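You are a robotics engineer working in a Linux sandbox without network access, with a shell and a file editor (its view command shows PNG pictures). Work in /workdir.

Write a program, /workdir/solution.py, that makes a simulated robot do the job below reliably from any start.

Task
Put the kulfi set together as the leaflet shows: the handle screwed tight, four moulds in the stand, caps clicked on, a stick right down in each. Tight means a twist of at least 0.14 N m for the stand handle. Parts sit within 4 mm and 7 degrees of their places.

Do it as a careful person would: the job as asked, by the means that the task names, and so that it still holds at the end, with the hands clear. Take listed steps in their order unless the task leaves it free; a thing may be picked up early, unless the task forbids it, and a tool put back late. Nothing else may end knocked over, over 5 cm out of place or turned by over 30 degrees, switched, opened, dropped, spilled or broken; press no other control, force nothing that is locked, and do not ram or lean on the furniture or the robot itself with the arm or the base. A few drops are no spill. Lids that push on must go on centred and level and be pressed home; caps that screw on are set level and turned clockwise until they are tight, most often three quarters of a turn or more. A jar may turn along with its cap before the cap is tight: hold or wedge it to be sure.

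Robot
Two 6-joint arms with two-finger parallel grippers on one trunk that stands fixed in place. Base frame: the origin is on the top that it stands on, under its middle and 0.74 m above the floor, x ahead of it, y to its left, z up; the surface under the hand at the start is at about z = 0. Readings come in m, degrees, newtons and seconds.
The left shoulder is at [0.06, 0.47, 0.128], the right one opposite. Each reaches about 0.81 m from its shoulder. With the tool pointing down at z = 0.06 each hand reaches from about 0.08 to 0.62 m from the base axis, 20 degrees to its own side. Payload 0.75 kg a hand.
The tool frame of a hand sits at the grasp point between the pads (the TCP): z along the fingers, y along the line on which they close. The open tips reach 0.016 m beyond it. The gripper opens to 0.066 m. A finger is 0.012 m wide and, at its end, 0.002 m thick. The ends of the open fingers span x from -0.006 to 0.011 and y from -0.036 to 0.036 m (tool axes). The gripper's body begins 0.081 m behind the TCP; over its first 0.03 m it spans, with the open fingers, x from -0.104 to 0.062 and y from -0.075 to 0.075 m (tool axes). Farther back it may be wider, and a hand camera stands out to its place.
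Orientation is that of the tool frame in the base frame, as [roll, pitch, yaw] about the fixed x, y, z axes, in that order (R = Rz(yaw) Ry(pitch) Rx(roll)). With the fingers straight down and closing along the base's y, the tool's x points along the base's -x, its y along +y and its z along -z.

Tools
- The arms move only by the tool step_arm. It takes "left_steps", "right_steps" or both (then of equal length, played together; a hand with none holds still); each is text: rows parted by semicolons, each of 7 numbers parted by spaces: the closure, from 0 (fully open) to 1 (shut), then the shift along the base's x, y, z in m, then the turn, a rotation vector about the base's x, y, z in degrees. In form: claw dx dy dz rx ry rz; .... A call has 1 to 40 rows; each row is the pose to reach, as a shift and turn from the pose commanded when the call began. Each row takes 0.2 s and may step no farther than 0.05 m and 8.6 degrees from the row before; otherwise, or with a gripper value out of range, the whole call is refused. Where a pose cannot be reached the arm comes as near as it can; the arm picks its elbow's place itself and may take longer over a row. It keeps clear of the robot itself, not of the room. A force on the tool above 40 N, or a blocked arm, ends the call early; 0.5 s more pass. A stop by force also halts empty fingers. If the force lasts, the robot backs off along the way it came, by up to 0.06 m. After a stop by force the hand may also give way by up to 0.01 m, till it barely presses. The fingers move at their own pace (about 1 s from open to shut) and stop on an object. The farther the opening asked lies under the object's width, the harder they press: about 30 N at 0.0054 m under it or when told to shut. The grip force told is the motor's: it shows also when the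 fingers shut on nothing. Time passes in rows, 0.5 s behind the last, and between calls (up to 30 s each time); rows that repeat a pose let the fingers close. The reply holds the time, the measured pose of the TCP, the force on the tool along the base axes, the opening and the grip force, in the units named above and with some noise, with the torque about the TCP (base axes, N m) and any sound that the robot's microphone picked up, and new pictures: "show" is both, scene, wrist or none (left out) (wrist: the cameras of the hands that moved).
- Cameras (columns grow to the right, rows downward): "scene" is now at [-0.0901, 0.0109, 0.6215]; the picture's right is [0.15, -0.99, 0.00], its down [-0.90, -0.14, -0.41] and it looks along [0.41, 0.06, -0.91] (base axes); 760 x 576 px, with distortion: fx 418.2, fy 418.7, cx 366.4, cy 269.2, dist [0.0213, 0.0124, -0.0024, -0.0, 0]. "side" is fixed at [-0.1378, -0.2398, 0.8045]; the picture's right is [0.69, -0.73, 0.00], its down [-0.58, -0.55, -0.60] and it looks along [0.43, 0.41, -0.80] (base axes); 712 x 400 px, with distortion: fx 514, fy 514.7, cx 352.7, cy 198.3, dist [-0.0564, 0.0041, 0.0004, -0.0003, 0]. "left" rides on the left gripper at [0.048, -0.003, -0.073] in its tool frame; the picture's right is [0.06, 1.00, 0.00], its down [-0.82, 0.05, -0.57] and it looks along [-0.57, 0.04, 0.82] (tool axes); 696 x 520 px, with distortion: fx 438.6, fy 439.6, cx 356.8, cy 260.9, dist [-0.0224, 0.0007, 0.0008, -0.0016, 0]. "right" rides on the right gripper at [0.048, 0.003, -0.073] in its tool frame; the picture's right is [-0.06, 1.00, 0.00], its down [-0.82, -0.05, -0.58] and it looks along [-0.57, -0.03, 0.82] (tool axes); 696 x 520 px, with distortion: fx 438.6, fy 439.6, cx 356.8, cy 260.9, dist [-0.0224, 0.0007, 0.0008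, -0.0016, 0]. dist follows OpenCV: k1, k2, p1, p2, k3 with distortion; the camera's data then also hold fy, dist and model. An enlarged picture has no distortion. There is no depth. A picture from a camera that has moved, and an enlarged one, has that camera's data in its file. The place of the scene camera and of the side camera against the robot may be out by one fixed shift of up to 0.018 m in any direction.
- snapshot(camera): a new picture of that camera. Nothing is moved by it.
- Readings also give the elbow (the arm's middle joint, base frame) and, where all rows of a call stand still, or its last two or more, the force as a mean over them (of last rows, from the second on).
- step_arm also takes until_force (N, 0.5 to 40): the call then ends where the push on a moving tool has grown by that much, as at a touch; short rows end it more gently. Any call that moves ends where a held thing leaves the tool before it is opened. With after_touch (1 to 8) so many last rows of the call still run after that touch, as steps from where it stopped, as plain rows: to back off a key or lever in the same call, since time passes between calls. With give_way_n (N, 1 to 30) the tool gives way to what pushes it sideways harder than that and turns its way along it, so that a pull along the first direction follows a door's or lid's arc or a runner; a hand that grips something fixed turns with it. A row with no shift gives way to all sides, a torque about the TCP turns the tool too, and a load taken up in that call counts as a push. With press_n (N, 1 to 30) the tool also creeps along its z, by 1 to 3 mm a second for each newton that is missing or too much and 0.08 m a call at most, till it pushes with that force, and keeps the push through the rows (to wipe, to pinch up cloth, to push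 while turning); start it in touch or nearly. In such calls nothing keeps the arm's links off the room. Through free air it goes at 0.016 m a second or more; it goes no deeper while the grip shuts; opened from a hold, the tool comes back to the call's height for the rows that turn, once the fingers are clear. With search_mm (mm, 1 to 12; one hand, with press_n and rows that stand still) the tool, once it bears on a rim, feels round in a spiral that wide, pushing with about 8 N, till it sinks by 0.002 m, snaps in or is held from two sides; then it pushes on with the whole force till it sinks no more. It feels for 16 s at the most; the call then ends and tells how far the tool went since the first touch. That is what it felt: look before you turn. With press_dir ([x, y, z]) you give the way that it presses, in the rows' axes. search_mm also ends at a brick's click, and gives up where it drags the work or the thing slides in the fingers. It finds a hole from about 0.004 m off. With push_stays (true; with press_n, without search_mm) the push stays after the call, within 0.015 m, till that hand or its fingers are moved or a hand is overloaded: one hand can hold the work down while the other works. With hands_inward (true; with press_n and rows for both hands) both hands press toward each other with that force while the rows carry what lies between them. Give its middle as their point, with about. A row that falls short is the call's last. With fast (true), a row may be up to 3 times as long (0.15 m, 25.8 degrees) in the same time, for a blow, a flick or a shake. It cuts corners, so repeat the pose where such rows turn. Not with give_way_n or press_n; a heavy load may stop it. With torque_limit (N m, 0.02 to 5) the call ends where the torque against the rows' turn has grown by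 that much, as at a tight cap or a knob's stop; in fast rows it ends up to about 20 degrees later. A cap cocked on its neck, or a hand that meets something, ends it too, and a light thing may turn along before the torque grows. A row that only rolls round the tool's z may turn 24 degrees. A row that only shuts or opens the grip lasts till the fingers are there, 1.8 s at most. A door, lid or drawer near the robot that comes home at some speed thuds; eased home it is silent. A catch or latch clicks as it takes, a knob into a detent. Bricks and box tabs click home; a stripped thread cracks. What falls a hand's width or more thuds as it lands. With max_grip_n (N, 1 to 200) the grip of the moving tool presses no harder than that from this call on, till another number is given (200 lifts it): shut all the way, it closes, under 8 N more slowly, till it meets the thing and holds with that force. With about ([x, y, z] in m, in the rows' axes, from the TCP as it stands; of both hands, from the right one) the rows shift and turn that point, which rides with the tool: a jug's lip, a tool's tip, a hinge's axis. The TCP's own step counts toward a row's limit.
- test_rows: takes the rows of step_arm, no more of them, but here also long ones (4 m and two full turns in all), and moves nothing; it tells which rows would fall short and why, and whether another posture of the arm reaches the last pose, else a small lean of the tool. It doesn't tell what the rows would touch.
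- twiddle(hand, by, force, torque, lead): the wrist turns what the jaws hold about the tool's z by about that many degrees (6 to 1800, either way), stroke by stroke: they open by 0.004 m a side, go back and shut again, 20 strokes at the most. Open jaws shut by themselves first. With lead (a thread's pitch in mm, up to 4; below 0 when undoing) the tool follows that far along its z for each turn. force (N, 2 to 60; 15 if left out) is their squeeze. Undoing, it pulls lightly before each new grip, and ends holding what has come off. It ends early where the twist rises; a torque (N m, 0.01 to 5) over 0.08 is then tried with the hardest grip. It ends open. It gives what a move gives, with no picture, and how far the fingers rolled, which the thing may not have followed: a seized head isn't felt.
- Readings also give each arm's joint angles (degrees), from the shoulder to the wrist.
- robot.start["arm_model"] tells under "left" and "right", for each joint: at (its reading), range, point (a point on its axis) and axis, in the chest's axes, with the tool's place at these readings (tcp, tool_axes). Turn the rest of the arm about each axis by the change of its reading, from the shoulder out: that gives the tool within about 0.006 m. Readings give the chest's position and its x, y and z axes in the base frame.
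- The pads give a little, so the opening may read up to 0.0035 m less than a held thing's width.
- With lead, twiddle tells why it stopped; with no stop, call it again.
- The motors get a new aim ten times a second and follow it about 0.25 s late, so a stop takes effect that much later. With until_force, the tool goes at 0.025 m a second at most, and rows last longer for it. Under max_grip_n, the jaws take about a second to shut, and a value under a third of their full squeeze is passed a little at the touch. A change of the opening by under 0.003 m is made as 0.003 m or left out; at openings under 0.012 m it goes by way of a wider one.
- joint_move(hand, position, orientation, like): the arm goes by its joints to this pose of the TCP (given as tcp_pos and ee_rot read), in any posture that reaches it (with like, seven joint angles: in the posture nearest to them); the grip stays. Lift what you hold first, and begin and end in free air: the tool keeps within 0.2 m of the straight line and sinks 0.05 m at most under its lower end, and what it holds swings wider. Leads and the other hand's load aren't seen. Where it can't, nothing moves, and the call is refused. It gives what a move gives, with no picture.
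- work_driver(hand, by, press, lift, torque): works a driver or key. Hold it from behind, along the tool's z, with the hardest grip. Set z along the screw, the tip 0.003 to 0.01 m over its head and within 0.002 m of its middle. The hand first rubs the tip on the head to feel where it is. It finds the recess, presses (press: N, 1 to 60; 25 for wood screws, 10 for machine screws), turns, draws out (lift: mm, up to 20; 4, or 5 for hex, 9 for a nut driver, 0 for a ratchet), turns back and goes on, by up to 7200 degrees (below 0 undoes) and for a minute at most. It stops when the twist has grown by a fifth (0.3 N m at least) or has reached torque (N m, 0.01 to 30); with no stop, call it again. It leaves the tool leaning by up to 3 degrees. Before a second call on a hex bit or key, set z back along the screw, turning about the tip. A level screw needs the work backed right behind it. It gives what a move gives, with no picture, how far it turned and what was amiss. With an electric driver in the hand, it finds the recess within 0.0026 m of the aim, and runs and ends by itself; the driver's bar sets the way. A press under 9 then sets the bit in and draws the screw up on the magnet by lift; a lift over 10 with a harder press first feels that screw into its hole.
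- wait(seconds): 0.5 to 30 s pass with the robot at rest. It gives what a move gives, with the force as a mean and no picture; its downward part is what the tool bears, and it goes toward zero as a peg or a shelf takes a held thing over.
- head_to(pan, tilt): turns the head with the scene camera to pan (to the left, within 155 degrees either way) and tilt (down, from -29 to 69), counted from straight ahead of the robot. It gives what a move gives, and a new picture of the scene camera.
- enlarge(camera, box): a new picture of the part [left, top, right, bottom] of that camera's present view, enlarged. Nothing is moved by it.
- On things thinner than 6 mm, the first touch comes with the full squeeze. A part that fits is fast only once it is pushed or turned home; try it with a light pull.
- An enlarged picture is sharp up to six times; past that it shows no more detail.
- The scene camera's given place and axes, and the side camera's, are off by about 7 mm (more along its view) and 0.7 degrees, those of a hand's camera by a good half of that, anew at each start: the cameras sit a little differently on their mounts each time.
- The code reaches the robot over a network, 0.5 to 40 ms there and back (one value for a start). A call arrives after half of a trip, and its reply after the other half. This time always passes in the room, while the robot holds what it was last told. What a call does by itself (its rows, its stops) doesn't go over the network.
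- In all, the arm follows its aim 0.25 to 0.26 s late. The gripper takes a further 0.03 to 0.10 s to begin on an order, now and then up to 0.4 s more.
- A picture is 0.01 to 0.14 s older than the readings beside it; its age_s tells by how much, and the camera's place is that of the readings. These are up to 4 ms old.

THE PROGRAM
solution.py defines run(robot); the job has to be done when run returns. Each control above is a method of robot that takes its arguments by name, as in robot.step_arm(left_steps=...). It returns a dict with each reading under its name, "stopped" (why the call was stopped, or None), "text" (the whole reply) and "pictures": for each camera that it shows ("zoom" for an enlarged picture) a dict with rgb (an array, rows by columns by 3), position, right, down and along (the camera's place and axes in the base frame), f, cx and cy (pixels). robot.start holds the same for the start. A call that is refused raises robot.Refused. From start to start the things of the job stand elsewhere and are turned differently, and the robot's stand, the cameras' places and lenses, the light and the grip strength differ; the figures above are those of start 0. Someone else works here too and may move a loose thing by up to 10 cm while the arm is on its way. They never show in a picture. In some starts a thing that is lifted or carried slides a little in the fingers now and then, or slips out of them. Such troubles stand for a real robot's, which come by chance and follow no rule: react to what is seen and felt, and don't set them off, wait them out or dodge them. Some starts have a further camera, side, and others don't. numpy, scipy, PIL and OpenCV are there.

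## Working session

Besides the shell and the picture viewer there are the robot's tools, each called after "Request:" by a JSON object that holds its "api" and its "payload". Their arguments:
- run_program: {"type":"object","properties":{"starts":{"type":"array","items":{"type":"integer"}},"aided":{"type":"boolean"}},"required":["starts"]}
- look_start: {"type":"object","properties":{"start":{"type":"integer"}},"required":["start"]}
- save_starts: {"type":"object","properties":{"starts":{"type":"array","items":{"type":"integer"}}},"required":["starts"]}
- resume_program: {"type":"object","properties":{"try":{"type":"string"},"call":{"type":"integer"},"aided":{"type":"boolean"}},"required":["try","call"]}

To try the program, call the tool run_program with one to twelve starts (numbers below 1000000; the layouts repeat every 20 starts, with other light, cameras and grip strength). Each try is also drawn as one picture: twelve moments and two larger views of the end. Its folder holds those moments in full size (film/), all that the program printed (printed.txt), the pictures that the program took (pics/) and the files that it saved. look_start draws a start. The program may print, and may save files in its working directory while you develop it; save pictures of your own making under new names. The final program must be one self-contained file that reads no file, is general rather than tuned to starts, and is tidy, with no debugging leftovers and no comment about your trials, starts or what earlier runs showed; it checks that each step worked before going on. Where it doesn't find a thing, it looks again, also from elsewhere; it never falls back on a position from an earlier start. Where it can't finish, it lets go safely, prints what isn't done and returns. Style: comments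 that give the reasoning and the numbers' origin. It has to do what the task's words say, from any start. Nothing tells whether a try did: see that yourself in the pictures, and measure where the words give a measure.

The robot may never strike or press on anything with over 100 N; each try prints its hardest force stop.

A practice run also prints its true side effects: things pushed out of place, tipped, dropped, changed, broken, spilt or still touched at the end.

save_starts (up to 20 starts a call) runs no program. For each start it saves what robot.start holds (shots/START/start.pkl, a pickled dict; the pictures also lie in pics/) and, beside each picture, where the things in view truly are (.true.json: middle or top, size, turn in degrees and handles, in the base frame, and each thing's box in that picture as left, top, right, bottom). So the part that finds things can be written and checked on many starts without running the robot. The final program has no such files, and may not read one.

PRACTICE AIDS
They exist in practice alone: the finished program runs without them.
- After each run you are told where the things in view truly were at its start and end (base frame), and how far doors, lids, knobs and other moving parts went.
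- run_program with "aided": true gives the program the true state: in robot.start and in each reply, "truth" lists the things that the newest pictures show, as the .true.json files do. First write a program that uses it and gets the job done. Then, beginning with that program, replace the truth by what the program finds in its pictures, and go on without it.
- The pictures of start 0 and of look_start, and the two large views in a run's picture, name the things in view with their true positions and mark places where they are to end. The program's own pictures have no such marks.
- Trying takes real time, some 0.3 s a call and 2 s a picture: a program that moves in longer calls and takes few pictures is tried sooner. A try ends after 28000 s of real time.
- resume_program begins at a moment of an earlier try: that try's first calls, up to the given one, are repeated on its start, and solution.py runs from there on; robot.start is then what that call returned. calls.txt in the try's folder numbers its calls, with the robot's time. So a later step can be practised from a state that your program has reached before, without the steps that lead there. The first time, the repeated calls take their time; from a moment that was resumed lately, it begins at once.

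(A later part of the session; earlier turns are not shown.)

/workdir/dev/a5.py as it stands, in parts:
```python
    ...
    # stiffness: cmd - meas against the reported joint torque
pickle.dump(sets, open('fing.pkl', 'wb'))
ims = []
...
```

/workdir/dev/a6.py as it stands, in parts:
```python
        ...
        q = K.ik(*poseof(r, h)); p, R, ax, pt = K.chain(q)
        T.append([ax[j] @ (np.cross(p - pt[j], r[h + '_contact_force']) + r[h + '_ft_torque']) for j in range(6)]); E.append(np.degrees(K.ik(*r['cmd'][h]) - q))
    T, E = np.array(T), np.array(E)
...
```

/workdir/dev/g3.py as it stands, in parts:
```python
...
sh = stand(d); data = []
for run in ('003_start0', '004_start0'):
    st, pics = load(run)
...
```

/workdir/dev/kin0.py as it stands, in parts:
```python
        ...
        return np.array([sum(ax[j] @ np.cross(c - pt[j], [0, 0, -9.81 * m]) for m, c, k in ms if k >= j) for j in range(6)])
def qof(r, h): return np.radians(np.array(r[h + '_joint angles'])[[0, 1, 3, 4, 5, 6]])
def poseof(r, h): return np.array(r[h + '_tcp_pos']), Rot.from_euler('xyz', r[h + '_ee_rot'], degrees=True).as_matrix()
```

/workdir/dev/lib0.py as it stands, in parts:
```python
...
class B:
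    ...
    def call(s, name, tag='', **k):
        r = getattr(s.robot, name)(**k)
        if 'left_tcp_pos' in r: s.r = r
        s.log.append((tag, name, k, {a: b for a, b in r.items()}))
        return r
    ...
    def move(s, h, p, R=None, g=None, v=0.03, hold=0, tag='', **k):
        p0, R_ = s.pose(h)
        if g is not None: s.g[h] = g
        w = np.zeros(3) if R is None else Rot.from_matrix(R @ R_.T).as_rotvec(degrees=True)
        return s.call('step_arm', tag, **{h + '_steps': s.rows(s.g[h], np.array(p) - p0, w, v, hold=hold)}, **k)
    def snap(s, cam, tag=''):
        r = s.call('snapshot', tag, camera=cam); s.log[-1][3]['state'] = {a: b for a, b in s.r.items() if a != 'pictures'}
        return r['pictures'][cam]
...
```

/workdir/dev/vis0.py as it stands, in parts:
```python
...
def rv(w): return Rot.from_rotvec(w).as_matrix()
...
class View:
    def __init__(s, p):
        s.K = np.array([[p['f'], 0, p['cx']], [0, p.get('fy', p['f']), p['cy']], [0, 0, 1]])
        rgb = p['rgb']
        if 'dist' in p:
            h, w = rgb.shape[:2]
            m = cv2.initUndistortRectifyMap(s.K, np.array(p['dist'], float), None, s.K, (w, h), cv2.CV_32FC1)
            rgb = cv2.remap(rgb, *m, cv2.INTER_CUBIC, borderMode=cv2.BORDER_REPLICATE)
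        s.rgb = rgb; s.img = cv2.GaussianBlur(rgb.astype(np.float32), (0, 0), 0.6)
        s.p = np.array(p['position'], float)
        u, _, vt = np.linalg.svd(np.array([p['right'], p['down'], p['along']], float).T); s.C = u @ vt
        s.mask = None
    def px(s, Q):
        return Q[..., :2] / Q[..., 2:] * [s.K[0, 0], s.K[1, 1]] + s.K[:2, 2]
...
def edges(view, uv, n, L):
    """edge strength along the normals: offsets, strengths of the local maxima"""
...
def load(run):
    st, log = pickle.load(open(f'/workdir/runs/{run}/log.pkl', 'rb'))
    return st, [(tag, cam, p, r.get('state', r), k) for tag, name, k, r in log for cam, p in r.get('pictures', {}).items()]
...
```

View /workdir/m.png

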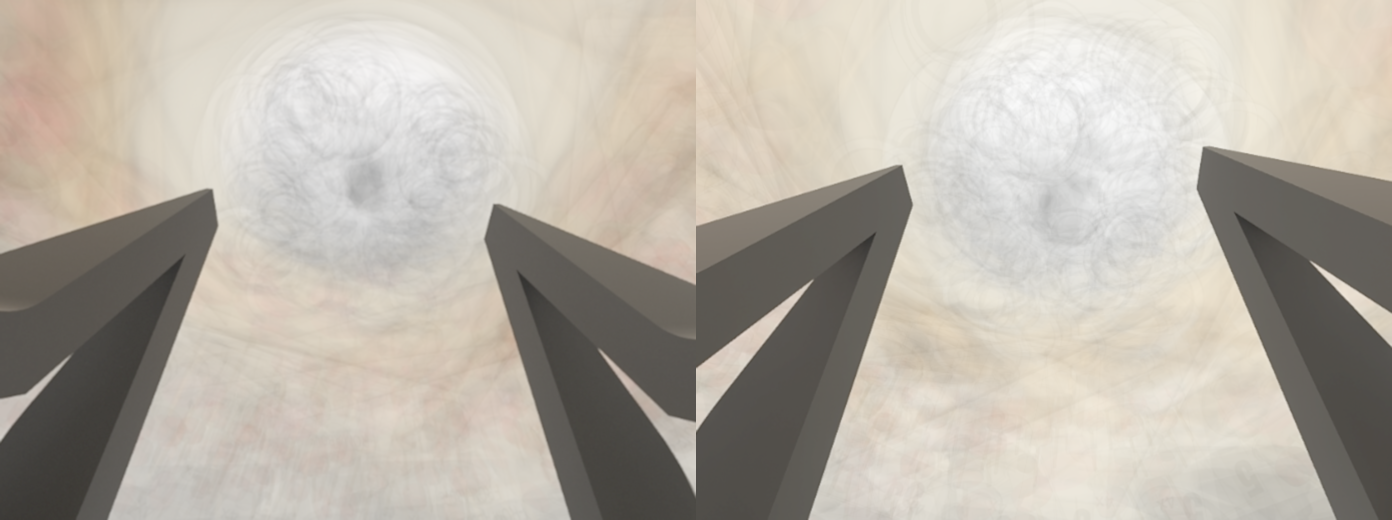

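```bash
cd /workdir/dev; cat > a7.py <<'EOF'
from vis0 import *
from scipy.optimize import least_squares
np.set_printoptions(suppress=True, linewidth=220)
sets = pickle.load(open('fing.pkl', 'rb'))
# x: xa, xb, zt, yin, th, x1, y1, x2, dy2
def lines(x):
    xa, xb, zt, yi, th, x1, y1, x2, d2 = x; out = []
    for s in (1, -1):
        f = lambda a, b, c: np.array([a, s * (yi + b), c]) / 1000
        out += [(f(xa, th, zt), f(x1, y1, -25)), (f(xb, 0, zt), f(x2, d2, -25)), (f(xa, 0, zt), f(xb, 0, zt))]
    return out
def pts(x):
    P, T = [], []
    for a, b in lines(x):
        n = 30 if np.linalg.norm(a - b) > .02 else 12
        t = np.linspace(.05, .95, n) if n == 30 else np.linspace(.2, .8, n)
        P.append(a + t[:, None] * (b - a)); T.append(np.tile((b - a) / np.linalg.norm(b - a), (n, 1)))
    return np.concatenate(P), np.concatenate(T)
x = np.array([9, -3, 16, 33, 2, 19, 13, -13, 0.]); dm = np.zeros((6, 6))
for sig in (15, 10, 8, 6, 4, 3, 2, 1.5, 1, 1):
    obs = []
    for (v, p, C, _), m in zip(sets, dm):
        P, T = pts(x); pr = lambda P: v.px((P - p - m[:3]) @ rv(m[3:]) @ C)
        uv = pr(P); d = pr(P + 1e-4 * T) - uv; n = d[:, ::-1] * [1, -1]; n /= np.linalg.norm(n, axis=1)[:, None]
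        off, g = edges(v, uv, n, max(3, 2.5 * sig)); q = (g > 25) * g * np.exp(-.5 * (off / sig) ** 2); e = off[np.arange(len(q)), q.argmax(1)]
        w = (q.max(1) > 1) & (uv[:, 0] > 5) & (uv[:, 0] < 690) & (uv[:, 1] < 515)
        obs.append((uv + e[:, None] * n, n, w))
    def f(y):
        P, T = pts(y[:9]); E = []
        for (v, p, C, _), (u, n, w), m in zip(sets, obs, y[9:].reshape(6, 6)):
            E.append((((v.px((P - p - m[:3]) @ rv(m[3:]) @ C) - u) * n).sum(1) * w)); E.append(m * ([3000] * 3 + [500] * 3))
        return np.r_[np.concatenate(E), (y[3] - 33) * 1]
    y = least_squares(f, np.r_[x, dm.ravel()], loss='soft_l1', x_scale=np.r_[np.ones(9), np.full(36, .001)]).x; x, dm = y[:9], y[9:].reshape(6, 6)
print(np.round(x, 2), np.std(f(y))); print(np.round(dm * ([1e3] * 3 + [57.3] * 3), 2))
EOF
python3 a7.py
```

```text
[  9.24  -0.55  14.91  32.55   1.9   17.14  19.87 -14.41   3.73] 0.32249402559562196
[[-0.19  0.09 -0.57 -0.04 -0.02 -0.08]
 [ 0.25  0.05  1.83  0.08  0.03 -0.04]
 [ 0.14 -0.22  0.08  0.02  0.01 -0.06]
 [-0.11  0.52 -0.2   0.06 -0.02 -0.04]
 [ 0.06  0.24 -0.49 -0.03  0.01 -0.3 ]
 [-0.12  0.21  1.81  0.03 -0.03  0.08]]
```

```bash
cd /workdir/dev; cat > a8.py <<'EOF'
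exec(open('a7.py').read().split("x = np.array([9")[0])
from kin0 import poseof
st, pics = load('004_start0'); ws = [66.] * 6; grp = list(range(6))
for tag, cam, p, r, k in pics:
    if tag == 'fingers' and r['right_gripper_width'] > .01:
        v = View(p); P, R = poseof(r, 'right'); sets.append((v, np.array([.0478, .003, -.0733]), R.T @ v.C, None)); ws.append(66 * (1 - float(k['right_steps'].split()[0]))); grp.append(6)
print(ws)
x = np.array([9.2, -.5, 15, 32.6, 1.9, 17, 20, -14.4, 3.7]); dm = np.zeros((7, 6))
xw = lambda x, w: x + np.eye(9)[3] * (w - 66) / 2
for sig in (25, 20, 15, 10, 8, 6, 4, 3, 2, 1.5, 1, 1):
    obs = []
    for (v, p, C, _), gi, w in zip(sets, grp, ws):
        m = dm[gi]; P, T = pts(xw(x, w)); pr = lambda P: v.px((P - p - m[:3]) @ rv(m[3:]) @ C); s = sig if gi == 6 else min(sig, 3)
        uv = pr(P); d = pr(P + 1e-4 * T) - uv; n = d[:, ::-1] * [1, -1]; n /= np.linalg.norm(n, axis=1)[:, None]
        off, g = edges(v, uv, n, max(3, 2.5 * s)); q = (g > 25) * g * np.exp(-.5 * (off / s) ** 2); e = off[np.arange(len(q)), q.argmax(1)]
        obs.append((uv + e[:, None] * n, n, (q.max(1) > 1) & (uv[:, 0] > 5) & (uv[:, 0] < 690) & (uv[:, 1] < 515)))
    def f(y):
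        E = []; M = y[9:].reshape(7, 6)
        for (v, p, C, _), (u, n, w), gi, wd in zip(sets, obs, grp, ws):
            m = M[gi]; E.append((((v.px((pts(xw(y[:9], wd))[0] - p - m[:3]) @ rv(m[3:]) @ C) - u) * n).sum(1) * w))
        return np.r_[np.concatenate(E), (M[:6] * ([2000] * 3 + [500] * 3)).ravel(), M[6] * ([100] * 3 + [100] * 3)]
    y = least_squares(f, np.r_[x, dm.ravel()], loss='soft_l1', x_scale=np.r_[np.ones(9), np.full(42, .001)]).x; x, dm = y[:9], y[9:].reshape(7, 6)
print(np.round(x, 2), np.std(f(y))); print(np.round(dm * ([1e3] * 3 + [57.3] * 3), 2))
EOF
python3 a8.py
```

```text
[66.0, 66.0, 66.0, 66.0, 66.0, 66.0, 66.0, 46.199999999999996, 26.400000000000002]
[  9.3   -0.63  15.05  32.6    1.42  17.28  19.27 -15.09   4.03] 0.27866330127337297
[[-0.22  0.06 -0.73 -0.05 -0.   -0.1 ]
 [ 0.28  0.11  1.84  0.1   0.01 -0.03]
 [ 0.14 -0.31  0.05 -0.01  0.01 -0.09]
 [-0.12  0.54 -0.24  0.07 -0.01 -0.04]
 [ 0.06  0.19 -0.58 -0.03  0.02 -0.32]
 [-0.13  0.28  1.85  0.06 -0.02  0.1 ]
 [ 7.32  2.5  -5.33 -0.16 -0.26  0.4 ]]
```

```bash
mkdir -p /workdir/src; cd /workdir/src; cat > p1_base.py <<'EOF'
"""Puts the kulfi set together: handle, four moulds, four caps, four sticks."""
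import itertools

import cv2
import numpy as np
from scipy.optimize import least_squares
from scipy.spatial.transform import Rotation

MM = 1e-3
DEG = np.pi / 180
X, Y, Z = np.eye(3)


class Trouble(Exception):
    """A step did not work out: the scene has to be looked at afresh."""


# ---------------------------------------------------------------------------------------------
# Poses: 4 x 4 matrices; small differences between them as (shift, rotation vector), base axes
# ---------------------------------------------------------------------------------------------

def rot(vector):
    return cv2.Rodrigues(np.asarray(vector, float))[0]


def pose(R=None, p=(0, 0, 0)):
    T = np.eye(4)
    if R is not None:
        T[:3, :3] = R
    T[:3, 3] = p
    return T


def shift(p):
    return pose(None, p)


def spin(angle):
    return pose(rot(angle * Z))


def inv(T):
    return pose(T[:3, :3].T, -T[:3, :3].T @ T[:3, 3])


def place(T, points):
    return np.asarray(points) @ T[:3, :3].T + T[:3, 3]


def nudge(T, step):
    return pose(rot(step[3:]) @ T[:3, :3], T[:3, 3] + step[:3])


def gap(A, B):
    """The step that nudges pose A onto pose B."""
    return np.r_[B[:3, 3] - A[:3, 3], Rotation.from_matrix(B[:3, :3] @ A[:3, :3].T).as_rotvec()]


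def unit(v):
    return v / (np.linalg.norm(v, axis=-1, keepdims=True) + 1e-12)


def angle_between(a, b):
    return np.arccos(np.clip(unit(a) @ unit(b), -1, 1))


def swing(a, b):
    """The shortest rotation that takes direction a to direction b."""
    return rot(unit(np.cross(a, b)) * angle_between(a, b))


def heading_of(v):
    return np.arctan2(v[1], v[0])


def wrap(angle, period=2 * np.pi):
    return (angle + period / 2) % period - period / 2


def hand_axes(heading, tilt):
    """Fingers down but for a lean towards the heading; they close level, the camera is behind."""
    return rot(heading * Z) @ rot(-tilt * Y) @ np.diag([-1.0, 1.0, -1.0])


def belief(across, along, tilt, twist, R=np.eye(3)):
    """Information matrix of a pose that is known to these tolerances about the z axis of R."""
    axes = np.kron(np.eye(2), R)
    return axes @ np.diag(np.array([across, across, along, tilt, tilt, twist]) ** -2.0) @ axes.T


# ---------------------------------------------------------------------------------------------
# Shapes
# ---------------------------------------------------------------------------------------------

RIM, SIDE = 1, 2    # a profile's corner shows as a circle; the band after it shows as an outline


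class Turned:
    """A body made of solids of revolution, each (x, y, profile of (radius, height, flags)) in mm.

    `bulk` is a few cylinders (x, y, radius, bottom, top) round it, for keeping clear of it.
    """

    def __init__(self, solids, bulk):
        self.corners = np.array([(x, y, r, z) for x, y, row in solids for r, z, _ in row]) * MM
        self.flags = np.array([flag for _, _, row in solids for _, _, flag in row])
        ends = np.cumsum([len(row) for _, _, row in solids]) - 1
        self.bands = np.setdiff1d(np.arange(len(self.flags)), ends)
        self.bulk = np.array(bulk) * MM
        self.height = self.corners[:, 3].max()
        self.radius = (np.hypot(*self.corners[:, :2].T) + self.corners[:, 2]).max()
        self.middle = self.height / 2 * Z
        self.size = np.hypot(self.radius, self.height / 2)

    def edges(self, eye, step):
        """Points on the edges that show from the eye, and the edges' directions there."""
        points, tangents = [], []
        for x, y, r, z in self.corners[self.flags & RIM > 0]:
            a = np.linspace(0, 2 * np.pi, max(10, int(2 * np.pi * r / step)), endpoint=False)
            points.append(np.c_[x + r * np.cos(a), y + r * np.sin(a), np.full(len(a), z)])
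            tangents.append(np.c_[-np.sin(a), np.cos(a), np.zeros(len(a))])
        for i in np.flatnonzero(self.flags & SIDE):
            (x, y, r0, z0), (_, _, r1, z1) = self.corners[i:i + 2]
            to_eye = eye[:2] - (x, y)
            cosine = (r0 + (r1 - r0) / (z1 - z0) * (eye[2] - z0)) / (np.hypot(*to_eye) + 1e-9)
            if abs(cosine) >= 1:
                continue
            count = max(2, int(abs(z1 - z0) / step))
            for a in heading_of(to_eye) + np.arccos(cosine) * np.array([1, -1]):
                out = np.array([np.cos(a), np.sin(a), 0])
                line = (r1 - r0) * out + (z1 - z0) * Z
                points.append((x, y, z0) + r0 * out + np.outer(np.arange(0.5, count) / count, line))
                tangents.append(np.tile(unit(line), (count, 1)))
        points, tangents = np.concatenate(points), np.concatenate(tangents)
        shown = ~self.hides(eye, points)
        return points[shown], tangents[shown]

    def hides(self, eye, points):
        """Whether the ray from the eye meets one of the body's cones or flats before the point."""
        rays = unit(points - eye)
        reach = np.linalg.norm(points - eye, axis=1)[:, None] - 0.4 * MM
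        dx, dy, dz = rays.T[:, :, None]
        x, y, r0, z0 = self.corners[self.bands].T
        r1, z1 = self.corners[self.bands + 1, 2:].T
        ox, oy, flat = eye[0] - x, eye[1] - y, z0 == z1
        with np.errstate(all='ignore'):
            t = (z0 - eye[2]) / dz
            r = np.hypot(ox + t * dx, oy + t * dy)
            hit = flat & ((r - r0) * (r - r1) <= 0) & (t > 0) & (t < reach)
            slope = (r1 - r0) / (z1 - z0)
            r = r0 + slope * (eye[2] - z0)
            a = dx ** 2 + dy ** 2 - (slope * dz) ** 2
            b = ox * dx + oy * dy - r * slope * dz
            root = np.sqrt(b ** 2 - a * (ox ** 2 + oy ** 2 - r ** 2))
            for t in ((-b - root) / a, (-b + root) / a):
                z = eye[2] + t * dz
                hit |= ~flat & ((z - z0) * (z - z1) <= 0) & (t > 0) & (t < reach)
        return hit.any(axis=1)


class Wires:
    """A body known only by some straight edges, each a pair of points in mm."""

    def __init__(self, lines):
        self.lines = np.array(lines, float) * MM
        self.middle = self.lines.mean(axis=(0, 1))
        self.size = np.linalg.norm(self.lines - self.middle, axis=2).max()

    def edges(self, eye, step):
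        points, tangents = [], []
        for a, b in self.lines:
            count = max(4, int(np.linalg.norm(b - a) / step))
            points.append(a + np.outer(np.arange(1, count) / count, b - a))
            tangents.append(np.tile(unit(b - a), (count - 1, 1)))
        return np.concatenate(points), np.concatenate(tangents)


# The parts' sizes, in mm, were measured by fitting these profiles to close pictures from many
# sides. Each part's z is its axis, pointing up once it is in its place, from z = 0 at its foot.
RINGS = [(51 * np.cos(a), 51 * np.sin(a)) for a in np.array([45, 135, 225, 315]) * DEG]
STAND = Turned(
    [(0, 0, [(75.7, 0, RIM), (75.7, 4, RIM), (9, 4, RIM | SIDE), (9, 50, 0), (13, 50, 0),
             (13, 54, RIM), (3, 54, SIDE), (3, 62, 0), (2, 63, RIM), (0, 63, 0)])]
    + [(x, y, [(18.1, 50, RIM), (22.3, 50, RIM), (22.3, 53.4, 0), (22, 54, RIM), (19.1, 54, RIM),
               (18.1, 53.2, 0), (18.1, 50, 0)]) for x, y in RINGS]
    + [(x, y, [(17.6, 4, RIM), (17.6, 9, RIM), (15.8, 9, RIM), (12.8, 6, 0), (12.8, 4, RIM)])
       for x, y in RINGS],
    [(0, 0, 76, 0, 9), (0, 0, 13, 0, 54), (0, 0, 3, 54, 63)]
    + [(x, y, 22.3, 50, 54) for x, y in RINGS])
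HANDLE = Turned(
    [(0, 0, [(0, 0, 0), (9.5, 0, RIM | SIDE), (9.5, 11.6, RIM), (5, 16.2, RIM | SIDE), (5, 100, 0),
             (13.7, 103, RIM | SIDE), (13.7, 119, 0), (12.1, 121, RIM), (0, 121, 0)])],
    [(0, 0, 9.5, 0, 16), (0, 0, 5, 16, 100), (0, 0, 14, 100, 121)])
MOULD = Turned(
    [(0, 0, [(0, 0, 0), (11, 0, RIM | SIDE), (20, 74, SIDE), (20, 88, RIM), (19, 88, RIM),
             (19, 74, 0), (10, 1, 0), (0, 1, 0)])],
    [(0, 0, 14, 0, 24), (0, 0, 17, 24, 49), (0, 0, 20, 49, 88)])
CAP = Turned(
    [(0, 0, [(0, 11, 0), (21, 11, 0), (21, 0, 0), (23.8, 0, RIM | SIDE), (23.8, 12.9, 0),
             (22.9, 14, RIM), (7.7, 14, RIM | SIDE), (7.7, 22, RIM), (5.4, 22, RIM), (3.3, 15, 0),
             (3.3, 11, 0)])],
    [(0, 0, 24, 0, 14), (0, 0, 8, 14, 22)])
STICK = Turned(
    [(0, 0, [(0, 0, 0), (1.7, 0, RIM), (2.5, 1.5, SIDE), (2.5, 133.5, 0), (1.7, 135, RIM),
             (0, 135, 0)])],
    [(0, 0, 2.5, 0, 135)])
SHAPES = {'stand': STAND, 'handle': HANDLE, 'mould': MOULD, 'cap': CAP, 'stick': STICK}


def finger_corners(opening):
    """Corners of both fingers in the tool's frame, in mm: per finger its tip, waist and root.

    The tip and the waist were fitted to the hand cameras' pictures at several openings.
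    """
    levels = [(15, -0.6, 9.3, 0, 1.4), (-25, -15.1, 17.3, 4, 19.3), (-50, -23, 23, 4, 24)]
    return np.array([[(x, side * (opening / 2 / MM - 0.4 + y), z) for z, x0, x1, y0, y1 in levels
                      for x in (x0, x1) for y in (y0, y1)] for side in (1, -1)])


def finger_edges(opening):
    """The fingers' outline as their own camera sees it."""
    return Wires([(f[a], f[b]) for f in finger_corners(opening) for a, b in [(3, 7), (0, 4), (0, 2)]])


class Part:
    """One thing of the set: where it is, and whether a hand holds it or it is in its place."""

    def __init__(self, kind, T):
        self.kind, self.shape, self.T = kind, SHAPES[kind], T
        self.arm = None         # the arm that holds it
        self.in_hand = None     # its pose in that arm's tool frame
        self.seat = None        # its pose on the stand, once it is there

    def centre(self):
        return place(self.T, self.shape.middle)


# ---------------------------------------------------------------------------------------------
# Seeing: a shape's edges are drawn into a picture and slid onto the edges found there
# ---------------------------------------------------------------------------------------------

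class View:
    """A picture without its distortion, and the pose T of the camera that took it."""

    def __init__(self, picture, T=None):
        self.f = np.array([picture['f'], picture.get('fy', picture['f'])])
        self.c = np.array([picture['cx'], picture['cy']])
        self.size = np.array(picture['rgb'].shape[1::-1])
        rgb = picture['rgb']
        if 'dist' in picture:
            K = np.array([[self.f[0], 0, self.c[0]], [0, self.f[1], self.c[1]], [0, 0, 1]])
            maps = cv2.initUndistortRectifyMap(K, np.array(picture['dist'], float), None, K,
                                               tuple(map(int, self.size)), cv2.CV_32FC1)
            rgb = cv2.remap(rgb, *maps, cv2.INTER_CUBIC, borderMode=cv2.BORDER_REPLICATE)
        self.rgb = cv2.GaussianBlur(rgb.astype(np.float32), (0, 0), 0.6)
        self.T = camera_pose(picture) if T is None else T
        self.masked = np.zeros(rgb.shape[:2], np.uint8)
        self.maps = {}

    def pixels(self, points):
        local = place(inv(self.T), points)
        return local[..., :2] / np.maximum(local[..., 2:], 5 * MM) * self.f + self.c

    def rays(self, pixels):
        flat = (np.asarray(pixels) - self.c) / self.f
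        return np.concatenate([flat, np.ones_like(flat[..., :1])], axis=-1) @ self.T[:3, :3].T

    def on_level(self, pixels, height):
        rays = self.rays(pixels)
        return self.T[:3, 3] + rays * (height - self.T[2, 3]) / rays[..., 2:]

    def pixel_size(self, point):
        return np.linalg.norm(point - self.T[:3, 3]) / self.f[0]

    def inside(self, pixels, border=4):
        return ((pixels > border) & (pixels < self.size - 1 - border)).all(axis=-1)

    def mask(self, points, margin):
        """Leaves out what lies behind the convex body with these corners."""
        hull = cv2.convexHull(np.clip(self.pixels(points), -8000, 8000).astype(np.int32))
        cv2.fillConvexPoly(self.masked, hull, 1)
        cv2.polylines(self.masked, [hull], True, 1, 2 * margin + 1)

    def outline(self, shape, T, others=(), spacing=4):
        """The shape's edge points that this picture shows, their pixels and the edges' normals."""
        eye = self.T[:3, 3]
        step = spacing * self.pixel_size(place(T, shape.middle))
        points, tangents = shape.edges(place(inv(T), eye), step)
        points, tangents = place(T, points), tangents @ T[:3, :3].T
        pixels = self.pixels(points)
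        keep = self.inside(pixels)
        keep[keep] = self.masked[pixels[keep, 1].astype(int), pixels[keep, 0].astype(int)] == 0
        rays = unit(points - eye)
        for part in others:
            near = keep & (np.linalg.norm(np.cross(rays, part.centre() - eye), axis=1) < part.shape.size)
            if near.any():
                local = inv(part.T)
                keep[near] = ~part.shape.hides(place(local, eye), place(local, points[near]))
        along = unit(self.pixels(points[keep] + 0.1 * MM * tangents[keep]) - pixels[keep])
        return points[keep], pixels[keep], along[:, ::-1] * (1, -1)

    def match(self, pixels, normals, blur):
        """How far along each normal the picture's edge lies, and how sure that is (0 to 1).

        All edges within a few `blur` pixels get a vote, so none has to be chosen too early.
        """
        reach = max(3, 2.5 * blur) + 2
        offsets = np.arange(-reach, reach + 0.1, 0.5)
        profile = 0
        for aside in (-1.5, 0, 1.5):
            at = (pixels + aside * normals[:, ::-1] * (1, -1))[:, None] + offsets[:, None] * normals[:, None]
            profile += cv2.remap(self.rgb, at.astype(np.float32), None, cv2.INTER_LINEAR,
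                                 borderMode=cv2.BORDER_REPLICATE) / 3
        slope = np.linalg.norm(profile[:, 2:] - profile[:, :-2], axis=2)
        a, b, c = slope[:, :-2], slope[:, 1:-1], slope[:, 2:]
        peak = (b > a) & (b >= c)
        where = offsets[2:-2] + 0.25 * peak * (a - c) / np.minimum(a - 2 * b + c, -1e-6)
        # A slope of 8 grey levels a pixel counts half: the grain stays well under that.
        votes = peak * b ** 2 / (b ** 2 + 8 ** 2) * np.exp(-0.5 * (where / blur) ** 2)
        total = votes.sum(axis=1)
        return (votes * where).sum(axis=1) / (total + 1e-9), total / (total + 0.2)

    def edge_maps(self, shrink):
        """For eight directions, how much edge of that direction each pixel has over its surround."""
        if shrink not in self.maps:
            small = cv2.resize(self.rgb, None, fx=1 / shrink, fy=1 / shrink, interpolation=cv2.INTER_AREA)
            gx, gy = (cv2.Sobel(small, cv2.CV_32F, *order, scale=0.25) for order in ((1, 0), (0, 1)))
            xx, xy, yy = (gx * gx).sum(axis=2), (gx * gy).sum(axis=2), (gy * gy).sum(axis=2)
            self.maps[shrink] = []
            for a in np.arange(8) * np.pi / 8:
                share = np.cos(a) ** 2 * xx + np.sin(2 * a) * xy + np.sin(a) ** 2 * yy
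                edge = (share / (xx + yy + 1e-6)) ** 4 * (xx + yy) / (xx + yy + 15 ** 2)
                edge = cv2.GaussianBlur(edge.astype(np.float32), (0, 0), 1)
                self.maps[shrink].append(edge - cv2.GaussianBlur(edge, (0, 0), 6))
        return self.maps[shrink]


def camera_pose(picture):
    axes = np.array([picture['right'], picture['down'], picture['along']], float).T
    return pose(Rotation.from_matrix(axes).as_matrix(), picture['position'])


def search(view, shape, guesses, reach, others=(), level=True, shrink=2):
    """Slides each guessed pose up to `reach` pixels over the picture; (merit, pose), best first.

    A slid pose keeps its height if `level`, else it swings round the camera.
    """
    k = int(reach / shrink) + 1
    maps = [np.pad(edge, k + 1) for edge in view.edge_maps(shrink)]
    found = []
    for T in guesses:
        _, pixels, normals = view.outline(shape, T, others, spacing=4 * shrink)
        if len(pixels) < 10:
            continue
        directions = np.round(np.arctan2(normals[:, 1], normals[:, 0]) * 8 / np.pi).astype(int) % 8
        total = np.zeros((2 * k + 1, 2 * k + 1), np.float32)
        for (u, v), d in zip(np.round((pixels + 0.5) / shrink + 0.5).astype(int), directions):
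            total += maps[d][v:v + 2 * k + 1, u:u + 2 * k + 1]
        slide = (np.array(np.unravel_index(total.argmax(), total.shape)[::-1]) - k) * shrink
        middle, eye = place(T, shape.middle), view.T[:3, 3]
        pixel = view.pixels(middle) + slide
        if level:
            move = shift(view.on_level(pixel, middle[2]) - middle)
        else:
            move = shift(eye) @ pose(swing(middle - eye, view.rays(pixel))) @ shift(-eye)
        found.append((total.max() / len(pixels), move @ T))
    return sorted(found, key=lambda item: -item[0])


def fit(views, shape, T, trust, expected=None, others=(), blurs=(4, 3, 2, 1.5, 1, 1)):
    """Pulls pose T onto the pictures' edges; returns it and the share of its edges that was found.

    `trust` is the information matrix that holds it to the expected pose (T itself if not given).
    """
    expected = T if expected is None else expected
    share = 0
    for blur in np.repeat(blurs, 2):
        H, g, weights = trust.copy(), trust @ gap(T, expected), []
        for view in views:
            points, pixels, normals = view.outline(shape, T, others)
            if len(points) < 5:
                continue
            miss, weight = view.match(pixels, normals, blur)
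            local = place(inv(view.T), points)
            slant = -(normals * local[:, :2]).sum(axis=1) / local[:, 2]
            push = view.f[0] / local[:, 2:] * np.c_[normals, slant] @ view.T[:3, :3].T
            J = np.c_[push, np.cross(points - T[:3, 3], push)]
            weights.append(weight)
            weight = weight / (2 * blur) ** 2       # neighbouring points err together
            H += J.T @ (J * weight[:, None])
            g += J.T @ (weight * miss)
        if sum(map(len, weights)) < 15:
            return T, 0.0
        T, share = nudge(T, np.linalg.solve(H, g)), np.concatenate(weights).mean()
    return T, share
EOF
cat > p2_arm.py <<'EOF'


# ---------------------------------------------------------------------------------------------
# An arm: where its tool truly is, and how to bring it somewhere in spite of its soft joints
# ---------------------------------------------------------------------------------------------

OPEN = 0.066
JOINTS = [0, 1, 3, 4, 5, 6]     # the third of the seven readings belongs to no joint
# Measured from commands and readings: a joint rests up to STICTION short of its command, and
# droops by DROOP for each N m of the arm's weight. STIFFNESS is its torque per radian of that.
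STICTION = np.array([0.30, 0.67, 0.52, 0.15, 0.15, 0.31]) * DEG
DROOP = np.array([0, 0.18, 0.15, 0.4, 0.4, 0.3]) * DEG
STIFFNESS = np.array([50, 290, 260, 45, 60, 11.5])
# What calibration finds, and how large each is likely to be: joint offsets, bending per N m,
# shifts of the shoulder and of the fingers, and the camera's shift and turn on its mount.
OFFSETS, BENDING, BASE, TOOL, MOUNT = slice(0, 6), slice(6, 12), slice(12, 15), slice(15, 18), slice(18, 24)
ERROR_SIZES = np.r_[np.array([0.7, 1, 1, 2.5, 2.5, 2.5]) * DEG, np.array([0.01, 0.1, 0.2, 0.4, 0.2, 0.2]) * DEG,
                    np.full(6, 1 * MM), np.full(3, 4 * MM), np.full(3, 0.3 * DEG)]
# Balls (x, y, z, radius; mm, tool frame) that cover the hand behind its fingers: the rail, the
# small camera, the large camera housing opposite it, the motor and the wrist.
HAND_BALLS = np.array(
    [(x, y, -84, 14) for x in (-11, 11) for y in range(-63, 64, 18)]
    + [(52, 0, -79, 13), (35, 0, -86, 8), (-80, 0, -108, 28), (-45, 0, -118, 16), (0, 0, -115, 30),
       (0, 0, -160, 36), (0, 0, -200, 42)]) * MM


def turns(axis, angles):
    """Rotation matrices about a coordinate axis (0, 1 or 2), for any array of angles."""
    R = np.zeros(np.shape(angles) + (3, 3))
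    i, j = (axis + 1) % 3, (axis + 2) % 3
    R[..., axis, axis] = 1
    R[..., i, i] = R[..., j, j] = np.cos(angles)
    R[..., j, i] = np.sin(angles)
    R[..., i, j] = -np.sin(angles)
    return R


class Arm:
    """Joint values q are the motors' readings; poses T are the tool's true ones unless 'read'."""

    def __init__(self, link, side):
        self.link, self.side = link, side
        start = link.robot.start
        model = start['arm_model'][side]
        points = np.array(model['point'])[JOINTS]
        self.sign = model['axis'][0][2]         # the two arms are mirror images
        self.shoulder = points[1] + start['chest position']
        upper = points[2] - points[1]
        self.lengths = np.linalg.norm([upper, points[4] - points[2], model['tcp'] - points[4]], axis=1)
        self.crook = np.arccos(upper[2] / self.lengths[0]) - model['at'][1] * DEG
        self.low, self.high = np.array(model['range'])[JOINTS].T * DEG
        # Stay off the stops, the stretched elbow and the straight wrist, where the arm loses a motion.
        self.low = np.maximum(self.low + 8 * DEG, [-np.pi, -np.pi, self.crook + 16 * DEG, -np.pi, 14 * DEG, -np.pi])
        self.high = self.high - np.array([8, 8, 18, 8, 8, 8]) * DEG
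        self.given_mount = inv(self.read_pose()) @ camera_pose(start['pictures'][side])
        self.errors = np.zeros(len(ERROR_SIZES))
        self.slack = np.zeros(6)    # how far each command leads its joint, droop aside
        self.closure = 1 - self.opening() / OPEN
        self.held = None

    # -- readings

    def read_pose(self):
        R = Rotation.from_euler('xyz', self.link.reading[self.side + '_ee_rot'], degrees=True)
        return pose(R.as_matrix(), self.link.reading[self.side + '_tcp_pos'])

    def joints(self):
        """The joints' readings, refined by the tool's place, which is told more finely."""
        q = np.array(self.link.reading[self.side + '_joint angles'])[JOINTS] * DEG
        weights = np.repeat([1 / (0.1 * MM), 1 / (0.05 * DEG)], 3)
        J = self.jacobian(q) * weights[:, None]
        miss = gap(self.chain(q)[0], self.read_pose()) * weights
        return q + np.linalg.solve(J.T @ J + np.eye(6) / (0.04 * DEG) ** 2, J.T @ miss)

    def opening(self):
        return self.link.reading[self.side + '_gripper_width']

    def force(self):
        return np.array(self.link.reading[self.side + '_contact_force'])

    # -- kinematics

    def chain(self, q):
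        """The tool's pose as read, the joints' axes and a point on each; q may be many rows."""
        q = np.moveaxis(q, -1, 0)
        waist = turns(2, self.sign * q[0])
        elbow = self.shoulder + self.lengths[0] * (waist @ turns(1, q[1] + self.crook))[..., 2]
        forearm = waist @ turns(1, q[1] + q[2] - np.pi / 2)
        wrist = elbow + self.lengths[1] * forearm[..., 0]
        rolled = forearm @ turns(0, self.sign * q[3])
        hand = rolled @ turns(1, q[4]) @ turns(0, self.sign * q[5]) @ turns(1, np.pi / 2)
        T = np.zeros(q.shape[1:] + (4, 4))
        T[..., :3, :3], T[..., :3, 3], T[..., 3, 3] = hand, wrist + self.lengths[2] * hand[..., 2], 1
        axes = [self.sign * waist[..., 2], waist[..., 1], waist[..., 1], self.sign * forearm[..., 0],
                rolled[..., 1], self.sign * hand[..., 2]]
        shoulder = self.shoulder + 0 * elbow
        return T, np.stack(axes, -2), np.stack([shoulder, shoulder, elbow, wrist, wrist, wrist], -2)

    def jacobian(self, q):
        T, axes, points = self.chain(q)
        return np.r_[np.cross(axes, T[:3, 3] - points).T, axes.T]

    def weight_torques(self, q):
        """Gravity's torque on each joint, from the usual link masses (kg) of this kind of arm."""
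        T, axes, points = self.chain(q)
        shoulder, elbow, wrist = np.moveaxis(points[..., 1:4, :], -2, 0)
        masses = [(1, 0.79, 0.13 * shoulder + 0.87 * elbow), (2, 0.73, 0.38 * elbow + 0.62 * wrist),
                  (5, 0.70, T[..., :3, 3] + T[..., :3, :3] @ [-0.02, 0, -0.1])]
        return sum((np.arange(6) <= last) * -9.81 * mass
                   * np.cross(axes, centre[..., None, :] - points)[..., 2] for last, mass, centre in masses)

    def true_chain(self, q, errors=None):
        e = self.errors if errors is None else errors
        T, _, points = self.chain(q + e[OFFSETS] + e[BENDING] * self.weight_torques(q))
        return shift(e[BASE]) @ T @ shift(e[TOOL]), points + e[BASE]

    def tool(self, q=None):
        return self.true_chain(self.joints() if q is None else q)[0]

    def mount(self, errors=None):
        return nudge(self.given_mount, (self.errors if errors is None else errors)[MOUNT])

    def solve(self, T):
        """The readings at which the tool truly has pose T, or None if that is out of easy reach."""
        T = shift(-self.errors[BASE]) @ T @ shift(-self.errors[TOOL])
        upper, fore, hand = self.lengths
        wrist = T[:3, 3] - hand * T[:3, 2] - self.shoulder
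        cosine = (wrist @ wrist - upper ** 2 - fore ** 2) / (2 * upper * fore)
        if abs(cosine) > 1:
            return None
        bend, heading = np.arccos(cosine), heading_of(wrist)
        lean = angle_between(wrist, Z) - np.arctan2(fore * np.sin(bend), upper + fore * cosine)
        forearm = turns(2, heading) @ turns(1, lean + bend - np.pi / 2)
        M = forearm.T @ T[:3, :3] @ turns(1, -np.pi / 2)
        q = np.array([self.sign * heading, lean - self.crook, bend + self.crook,
                      self.sign * np.arctan2(M[1, 0], -M[2, 0]), np.arccos(np.clip(M[0, 0], -1, 1)),
                      self.sign * np.arctan2(M[0, 1], M[0, 2])]) - self.errors[OFFSETS]
        if (q < self.low).any() or (q > self.high).any():
            return None
        return q - self.errors[BENDING] * self.weight_torques(q)

    def solve_line(self, A, B, count):
        """Joint values along the straight way from pose A to pose B, or None."""
        step = gap(A, B)
        path = [self.solve(nudge(A, step * t)) for t in np.linspace(0, 1, count + 1)]
        if any(q is None for q in path) or np.abs(np.diff(path, axis=0)).max() > 60 * DEG:
            return None
        return np.array(path)

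    def balls(self, path, opening):
        """Balls that cover fingers, hand and arm along a path: centres (rows, balls, 3) and radii."""
        T, points = self.true_chain(np.atleast_2d(path))
        corners = finger_corners(opening).reshape(2, 3, 4, 3) * MM
        fingers = np.concatenate([(a + t * (b - a)).reshape(-1, 3) for a, b, ts in (
            (corners[:, 0], corners[:, 1], (0, 0.17, 0.35, 0.55, 0.78)),
            (corners[:, 1], corners[:, 2], (0, 0.4, 0.8, 1.3, 1.7))) for t in ts])
        local = np.r_[fingers, HAND_BALLS[:, :3]]
        hand = np.einsum('nij,mj->nmi', T[:, :3, :3], local) + T[:, None, :3, 3]
        t = np.linspace(0.2, 1, 6)[:, None]
        limbs = [points[:, None, a] * (1 - t) + points[:, None, a + 1] * t for a in (1, 2)]
        radii = np.r_[np.zeros(len(fingers)), HAND_BALLS[:, 3], np.full(2 * len(t), 45 * MM)]
        return np.concatenate([hand] + limbs, axis=1), radii

    # -- motion

    def send(self, goals, leads, **options):
        """Runs the joints through `goals`, each command leading its goal by the `leads` row."""
        here = self.joints()
        goals, leads = np.r_[[here], goals], np.r_[[self.slack], leads]
        aims = self.chain(goals + leads - DROOP * self.weight_torques(goals))[0]
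        rows = [aims[0]]
        for T in aims[1:]:
            last, step = rows[-1], gap(rows[-1], T)
            count = int(max(np.linalg.norm(step[:3]) / 0.048, np.linalg.norm(step[3:]) / (8.3 * DEG))) + 1
            rows += [nudge(last, step * (i + 1) / count) for i in range(count)]
        for first in range(0, len(rows) - 1, 40):
            steps = [gap(rows[first], T) / np.repeat([1, DEG], 3) for T in rows[first + 1:first + 41]]
            text = ';'.join(' '.join(f'{value:.6f}' for value in (self.closure, *step)) for step in steps)
            reply = self.link.call('step_arm', **{self.side + '_steps': text}, **options)
            if reply['stopped']:
                self.slack = np.zeros(6)
                return reply
        # A joint that has travelled trails by its stiction; one that stuck keeps what it was sent.
        now = self.joints()
        slack = leads[-1] + goals[-1] - now
        travelled = np.abs(np.diff(goals, axis=0)).sum(axis=0) > 5 * DEG
        self.slack = np.where(travelled, np.clip(slack, -STICTION, STICTION), slack)
        return reply

    def follow(self, path, **options):
        """Runs along joint values, with each command led on by most of its joint's stiction."""
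        leads, lead, anchor = [], self.slack.copy(), self.joints()
        for q in path:
            moved = np.abs(q - anchor) > 0.03 * DEG
            way = np.sign(q - anchor)
            ahead = np.clip(way * lead, 0.85 * STICTION, 1.15 * STICTION)
            lead, anchor = np.where(moved, way * ahead, lead), np.where(moved, q, anchor)
            leads.append(lead)
        reply = self.send(np.array(path), np.array(leads), **options)
        if reply['stopped'] and 'until_force' not in options:
            raise Trouble(f'the {self.side} arm was stopped: {reply["stopped"]}')
        return reply

    def travel(self, corners, speed=0.16):
        """Goes through joint values in straight joint moves that start and end gently."""
        path = []
        for a, b in zip([self.joints()] + list(corners), corners):
            T = self.tool(a + np.outer(np.linspace(0, 1, 9), b - a))
            steps = np.array([gap(A, B) for A, B in zip(T, T[1:])])
            rows = 8 * max(np.linalg.norm(steps[:, :3], axis=1).max() / (0.2 * speed),
                           np.linalg.norm(steps[:, 3:], axis=1).max() / (7 * DEG))
            t = np.linspace(0, 1, int(1.15 * rows) + 3)[1:]
            path += list(a + np.outer(t - 0.15 * np.sin(2 * np.pi * t) / (2 * np.pi), b - a))
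        self.follow(path)

    def glide(self, T, speed=0.05, **options):
        """Moves the tool straight to pose T."""
        start = self.tool()
        step = gap(start, T)
        count = int(max(np.linalg.norm(step[:3]) / (0.2 * speed), np.linalg.norm(step[3:]) / (6 * DEG))) + 2
        path = [self.solve(nudge(start, step * t)) for t in np.linspace(0, 1, count + 1)[1:]]
        if any(q is None for q in path):
            raise Trouble(f'the {self.side} arm cannot go straight to {T[:3, 3].round(3)}')
        return self.follow(path, **options)

    def settle(self, T, point=np.zeros(3), within=0.5 * MM):
        """Creeps up on pose T until `point`, given in the tool's frame, is where it should be."""
        for _ in range(6):
            now = self.tool()
            miss = np.linalg.norm(place(T, point) - place(now, point))
            if miss < within and np.linalg.norm(gap(now, T)[3:]) < 0.4 * DEG:
                break
            q = self.solve(T)
            if q is None:
                raise Trouble(f'the {self.side} arm cannot reach {T[:3, 3].round(3)}')
            self.follow([q, q])

    def jaws(self, opening, **options):
        """Sets the fingers; an opening of 0 grips with the full force."""
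        self.closure = float(np.clip(1 - opening / OPEN, 0, 1))
        text = ';'.join([f'{self.closure:.4f} 0 0 0 0 0 0'] * 3)
        return self.link.call('step_arm', **{self.side + '_steps': text}, **options)

    def look(self):
        """A picture from this hand's camera, with its own fingers left out."""
        picture = self.link.call('snapshot', camera=self.side)['pictures'][self.side]
        tool = self.tool()
        view = View(picture, tool @ self.mount())
        for finger in finger_corners(self.opening()):
            view.mask(place(tool, finger * MM), 6)
        return view


class Link:
    """The robot's controls, with the latest readings kept at hand."""

    def __init__(self, robot):
        self.robot, self.reading = robot, robot.start

    def call(self, control, **arguments):
        try:
            reply = getattr(self.robot, control)(**arguments)
        except self.robot.Refused as refusal:
            raise Trouble(f'{control} was refused: {refusal}') from refusal
        if 'left_tcp_pos' in reply:
            self.reading = reply
        return reply
EOF
cd /workdir; python3 - <<'EOF'
import pickle
st, log = pickle.load(open('runs/004_start0/log.pkl','rb'))
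st, log = pickle.load(open('runs/005_start8/log.pkl','rb'))
for tag,name,k,r in log:
    if name=='wait': print(r['text']); break
EOF
```

```text
time_s: 52.3
left_tcp_pos: [0.2291, 0.1015, 0.1426]
left_ee_rot: [-178.8, 14.1, 114.7]
left_contact_force: [1.9, -5.7, -0.9]
left_mean force: [1.63, -6.16, -0.45]
left_ft_torque: [0.01, -0.03, 0.09]
left_gripper_width: 0.0661
left_gripper_force: 0.1
left_joint angles: [64.7, 2.1, 0.0, 105.2, 1.6, 58.6, -1.5]
left_elbow: [0.0899, 0.4061, 0.426]
right_tcp_pos: [0.2995, -0.4494, 0.3012]
right_ee_rot: [179.2, -0.2, 180.0]
right_contact_force: [1.3, 0.8, 1.1]
right_mean force: [1.06, 0.42, 0.33]
right_ft_torque: [0.02, -0.01, 0.0]
right_gripper_width: 0.0661
right_gripper_force: 0.1
right_joint angles: [4.2, -20.7, 0.0, 97.0, 0.8, 103.9, 4.4]
right_elbow: [0.01, -0.474, 0.43]
chest position: [-0.0, -0.0, 0.128]
chest axes: [[1.0, 0.0, 0.0], [0.0, 1.0, 0.0], [0.0, 0.0, 1.0]]
head pan, tilt: [-9.2, 59.5]
```

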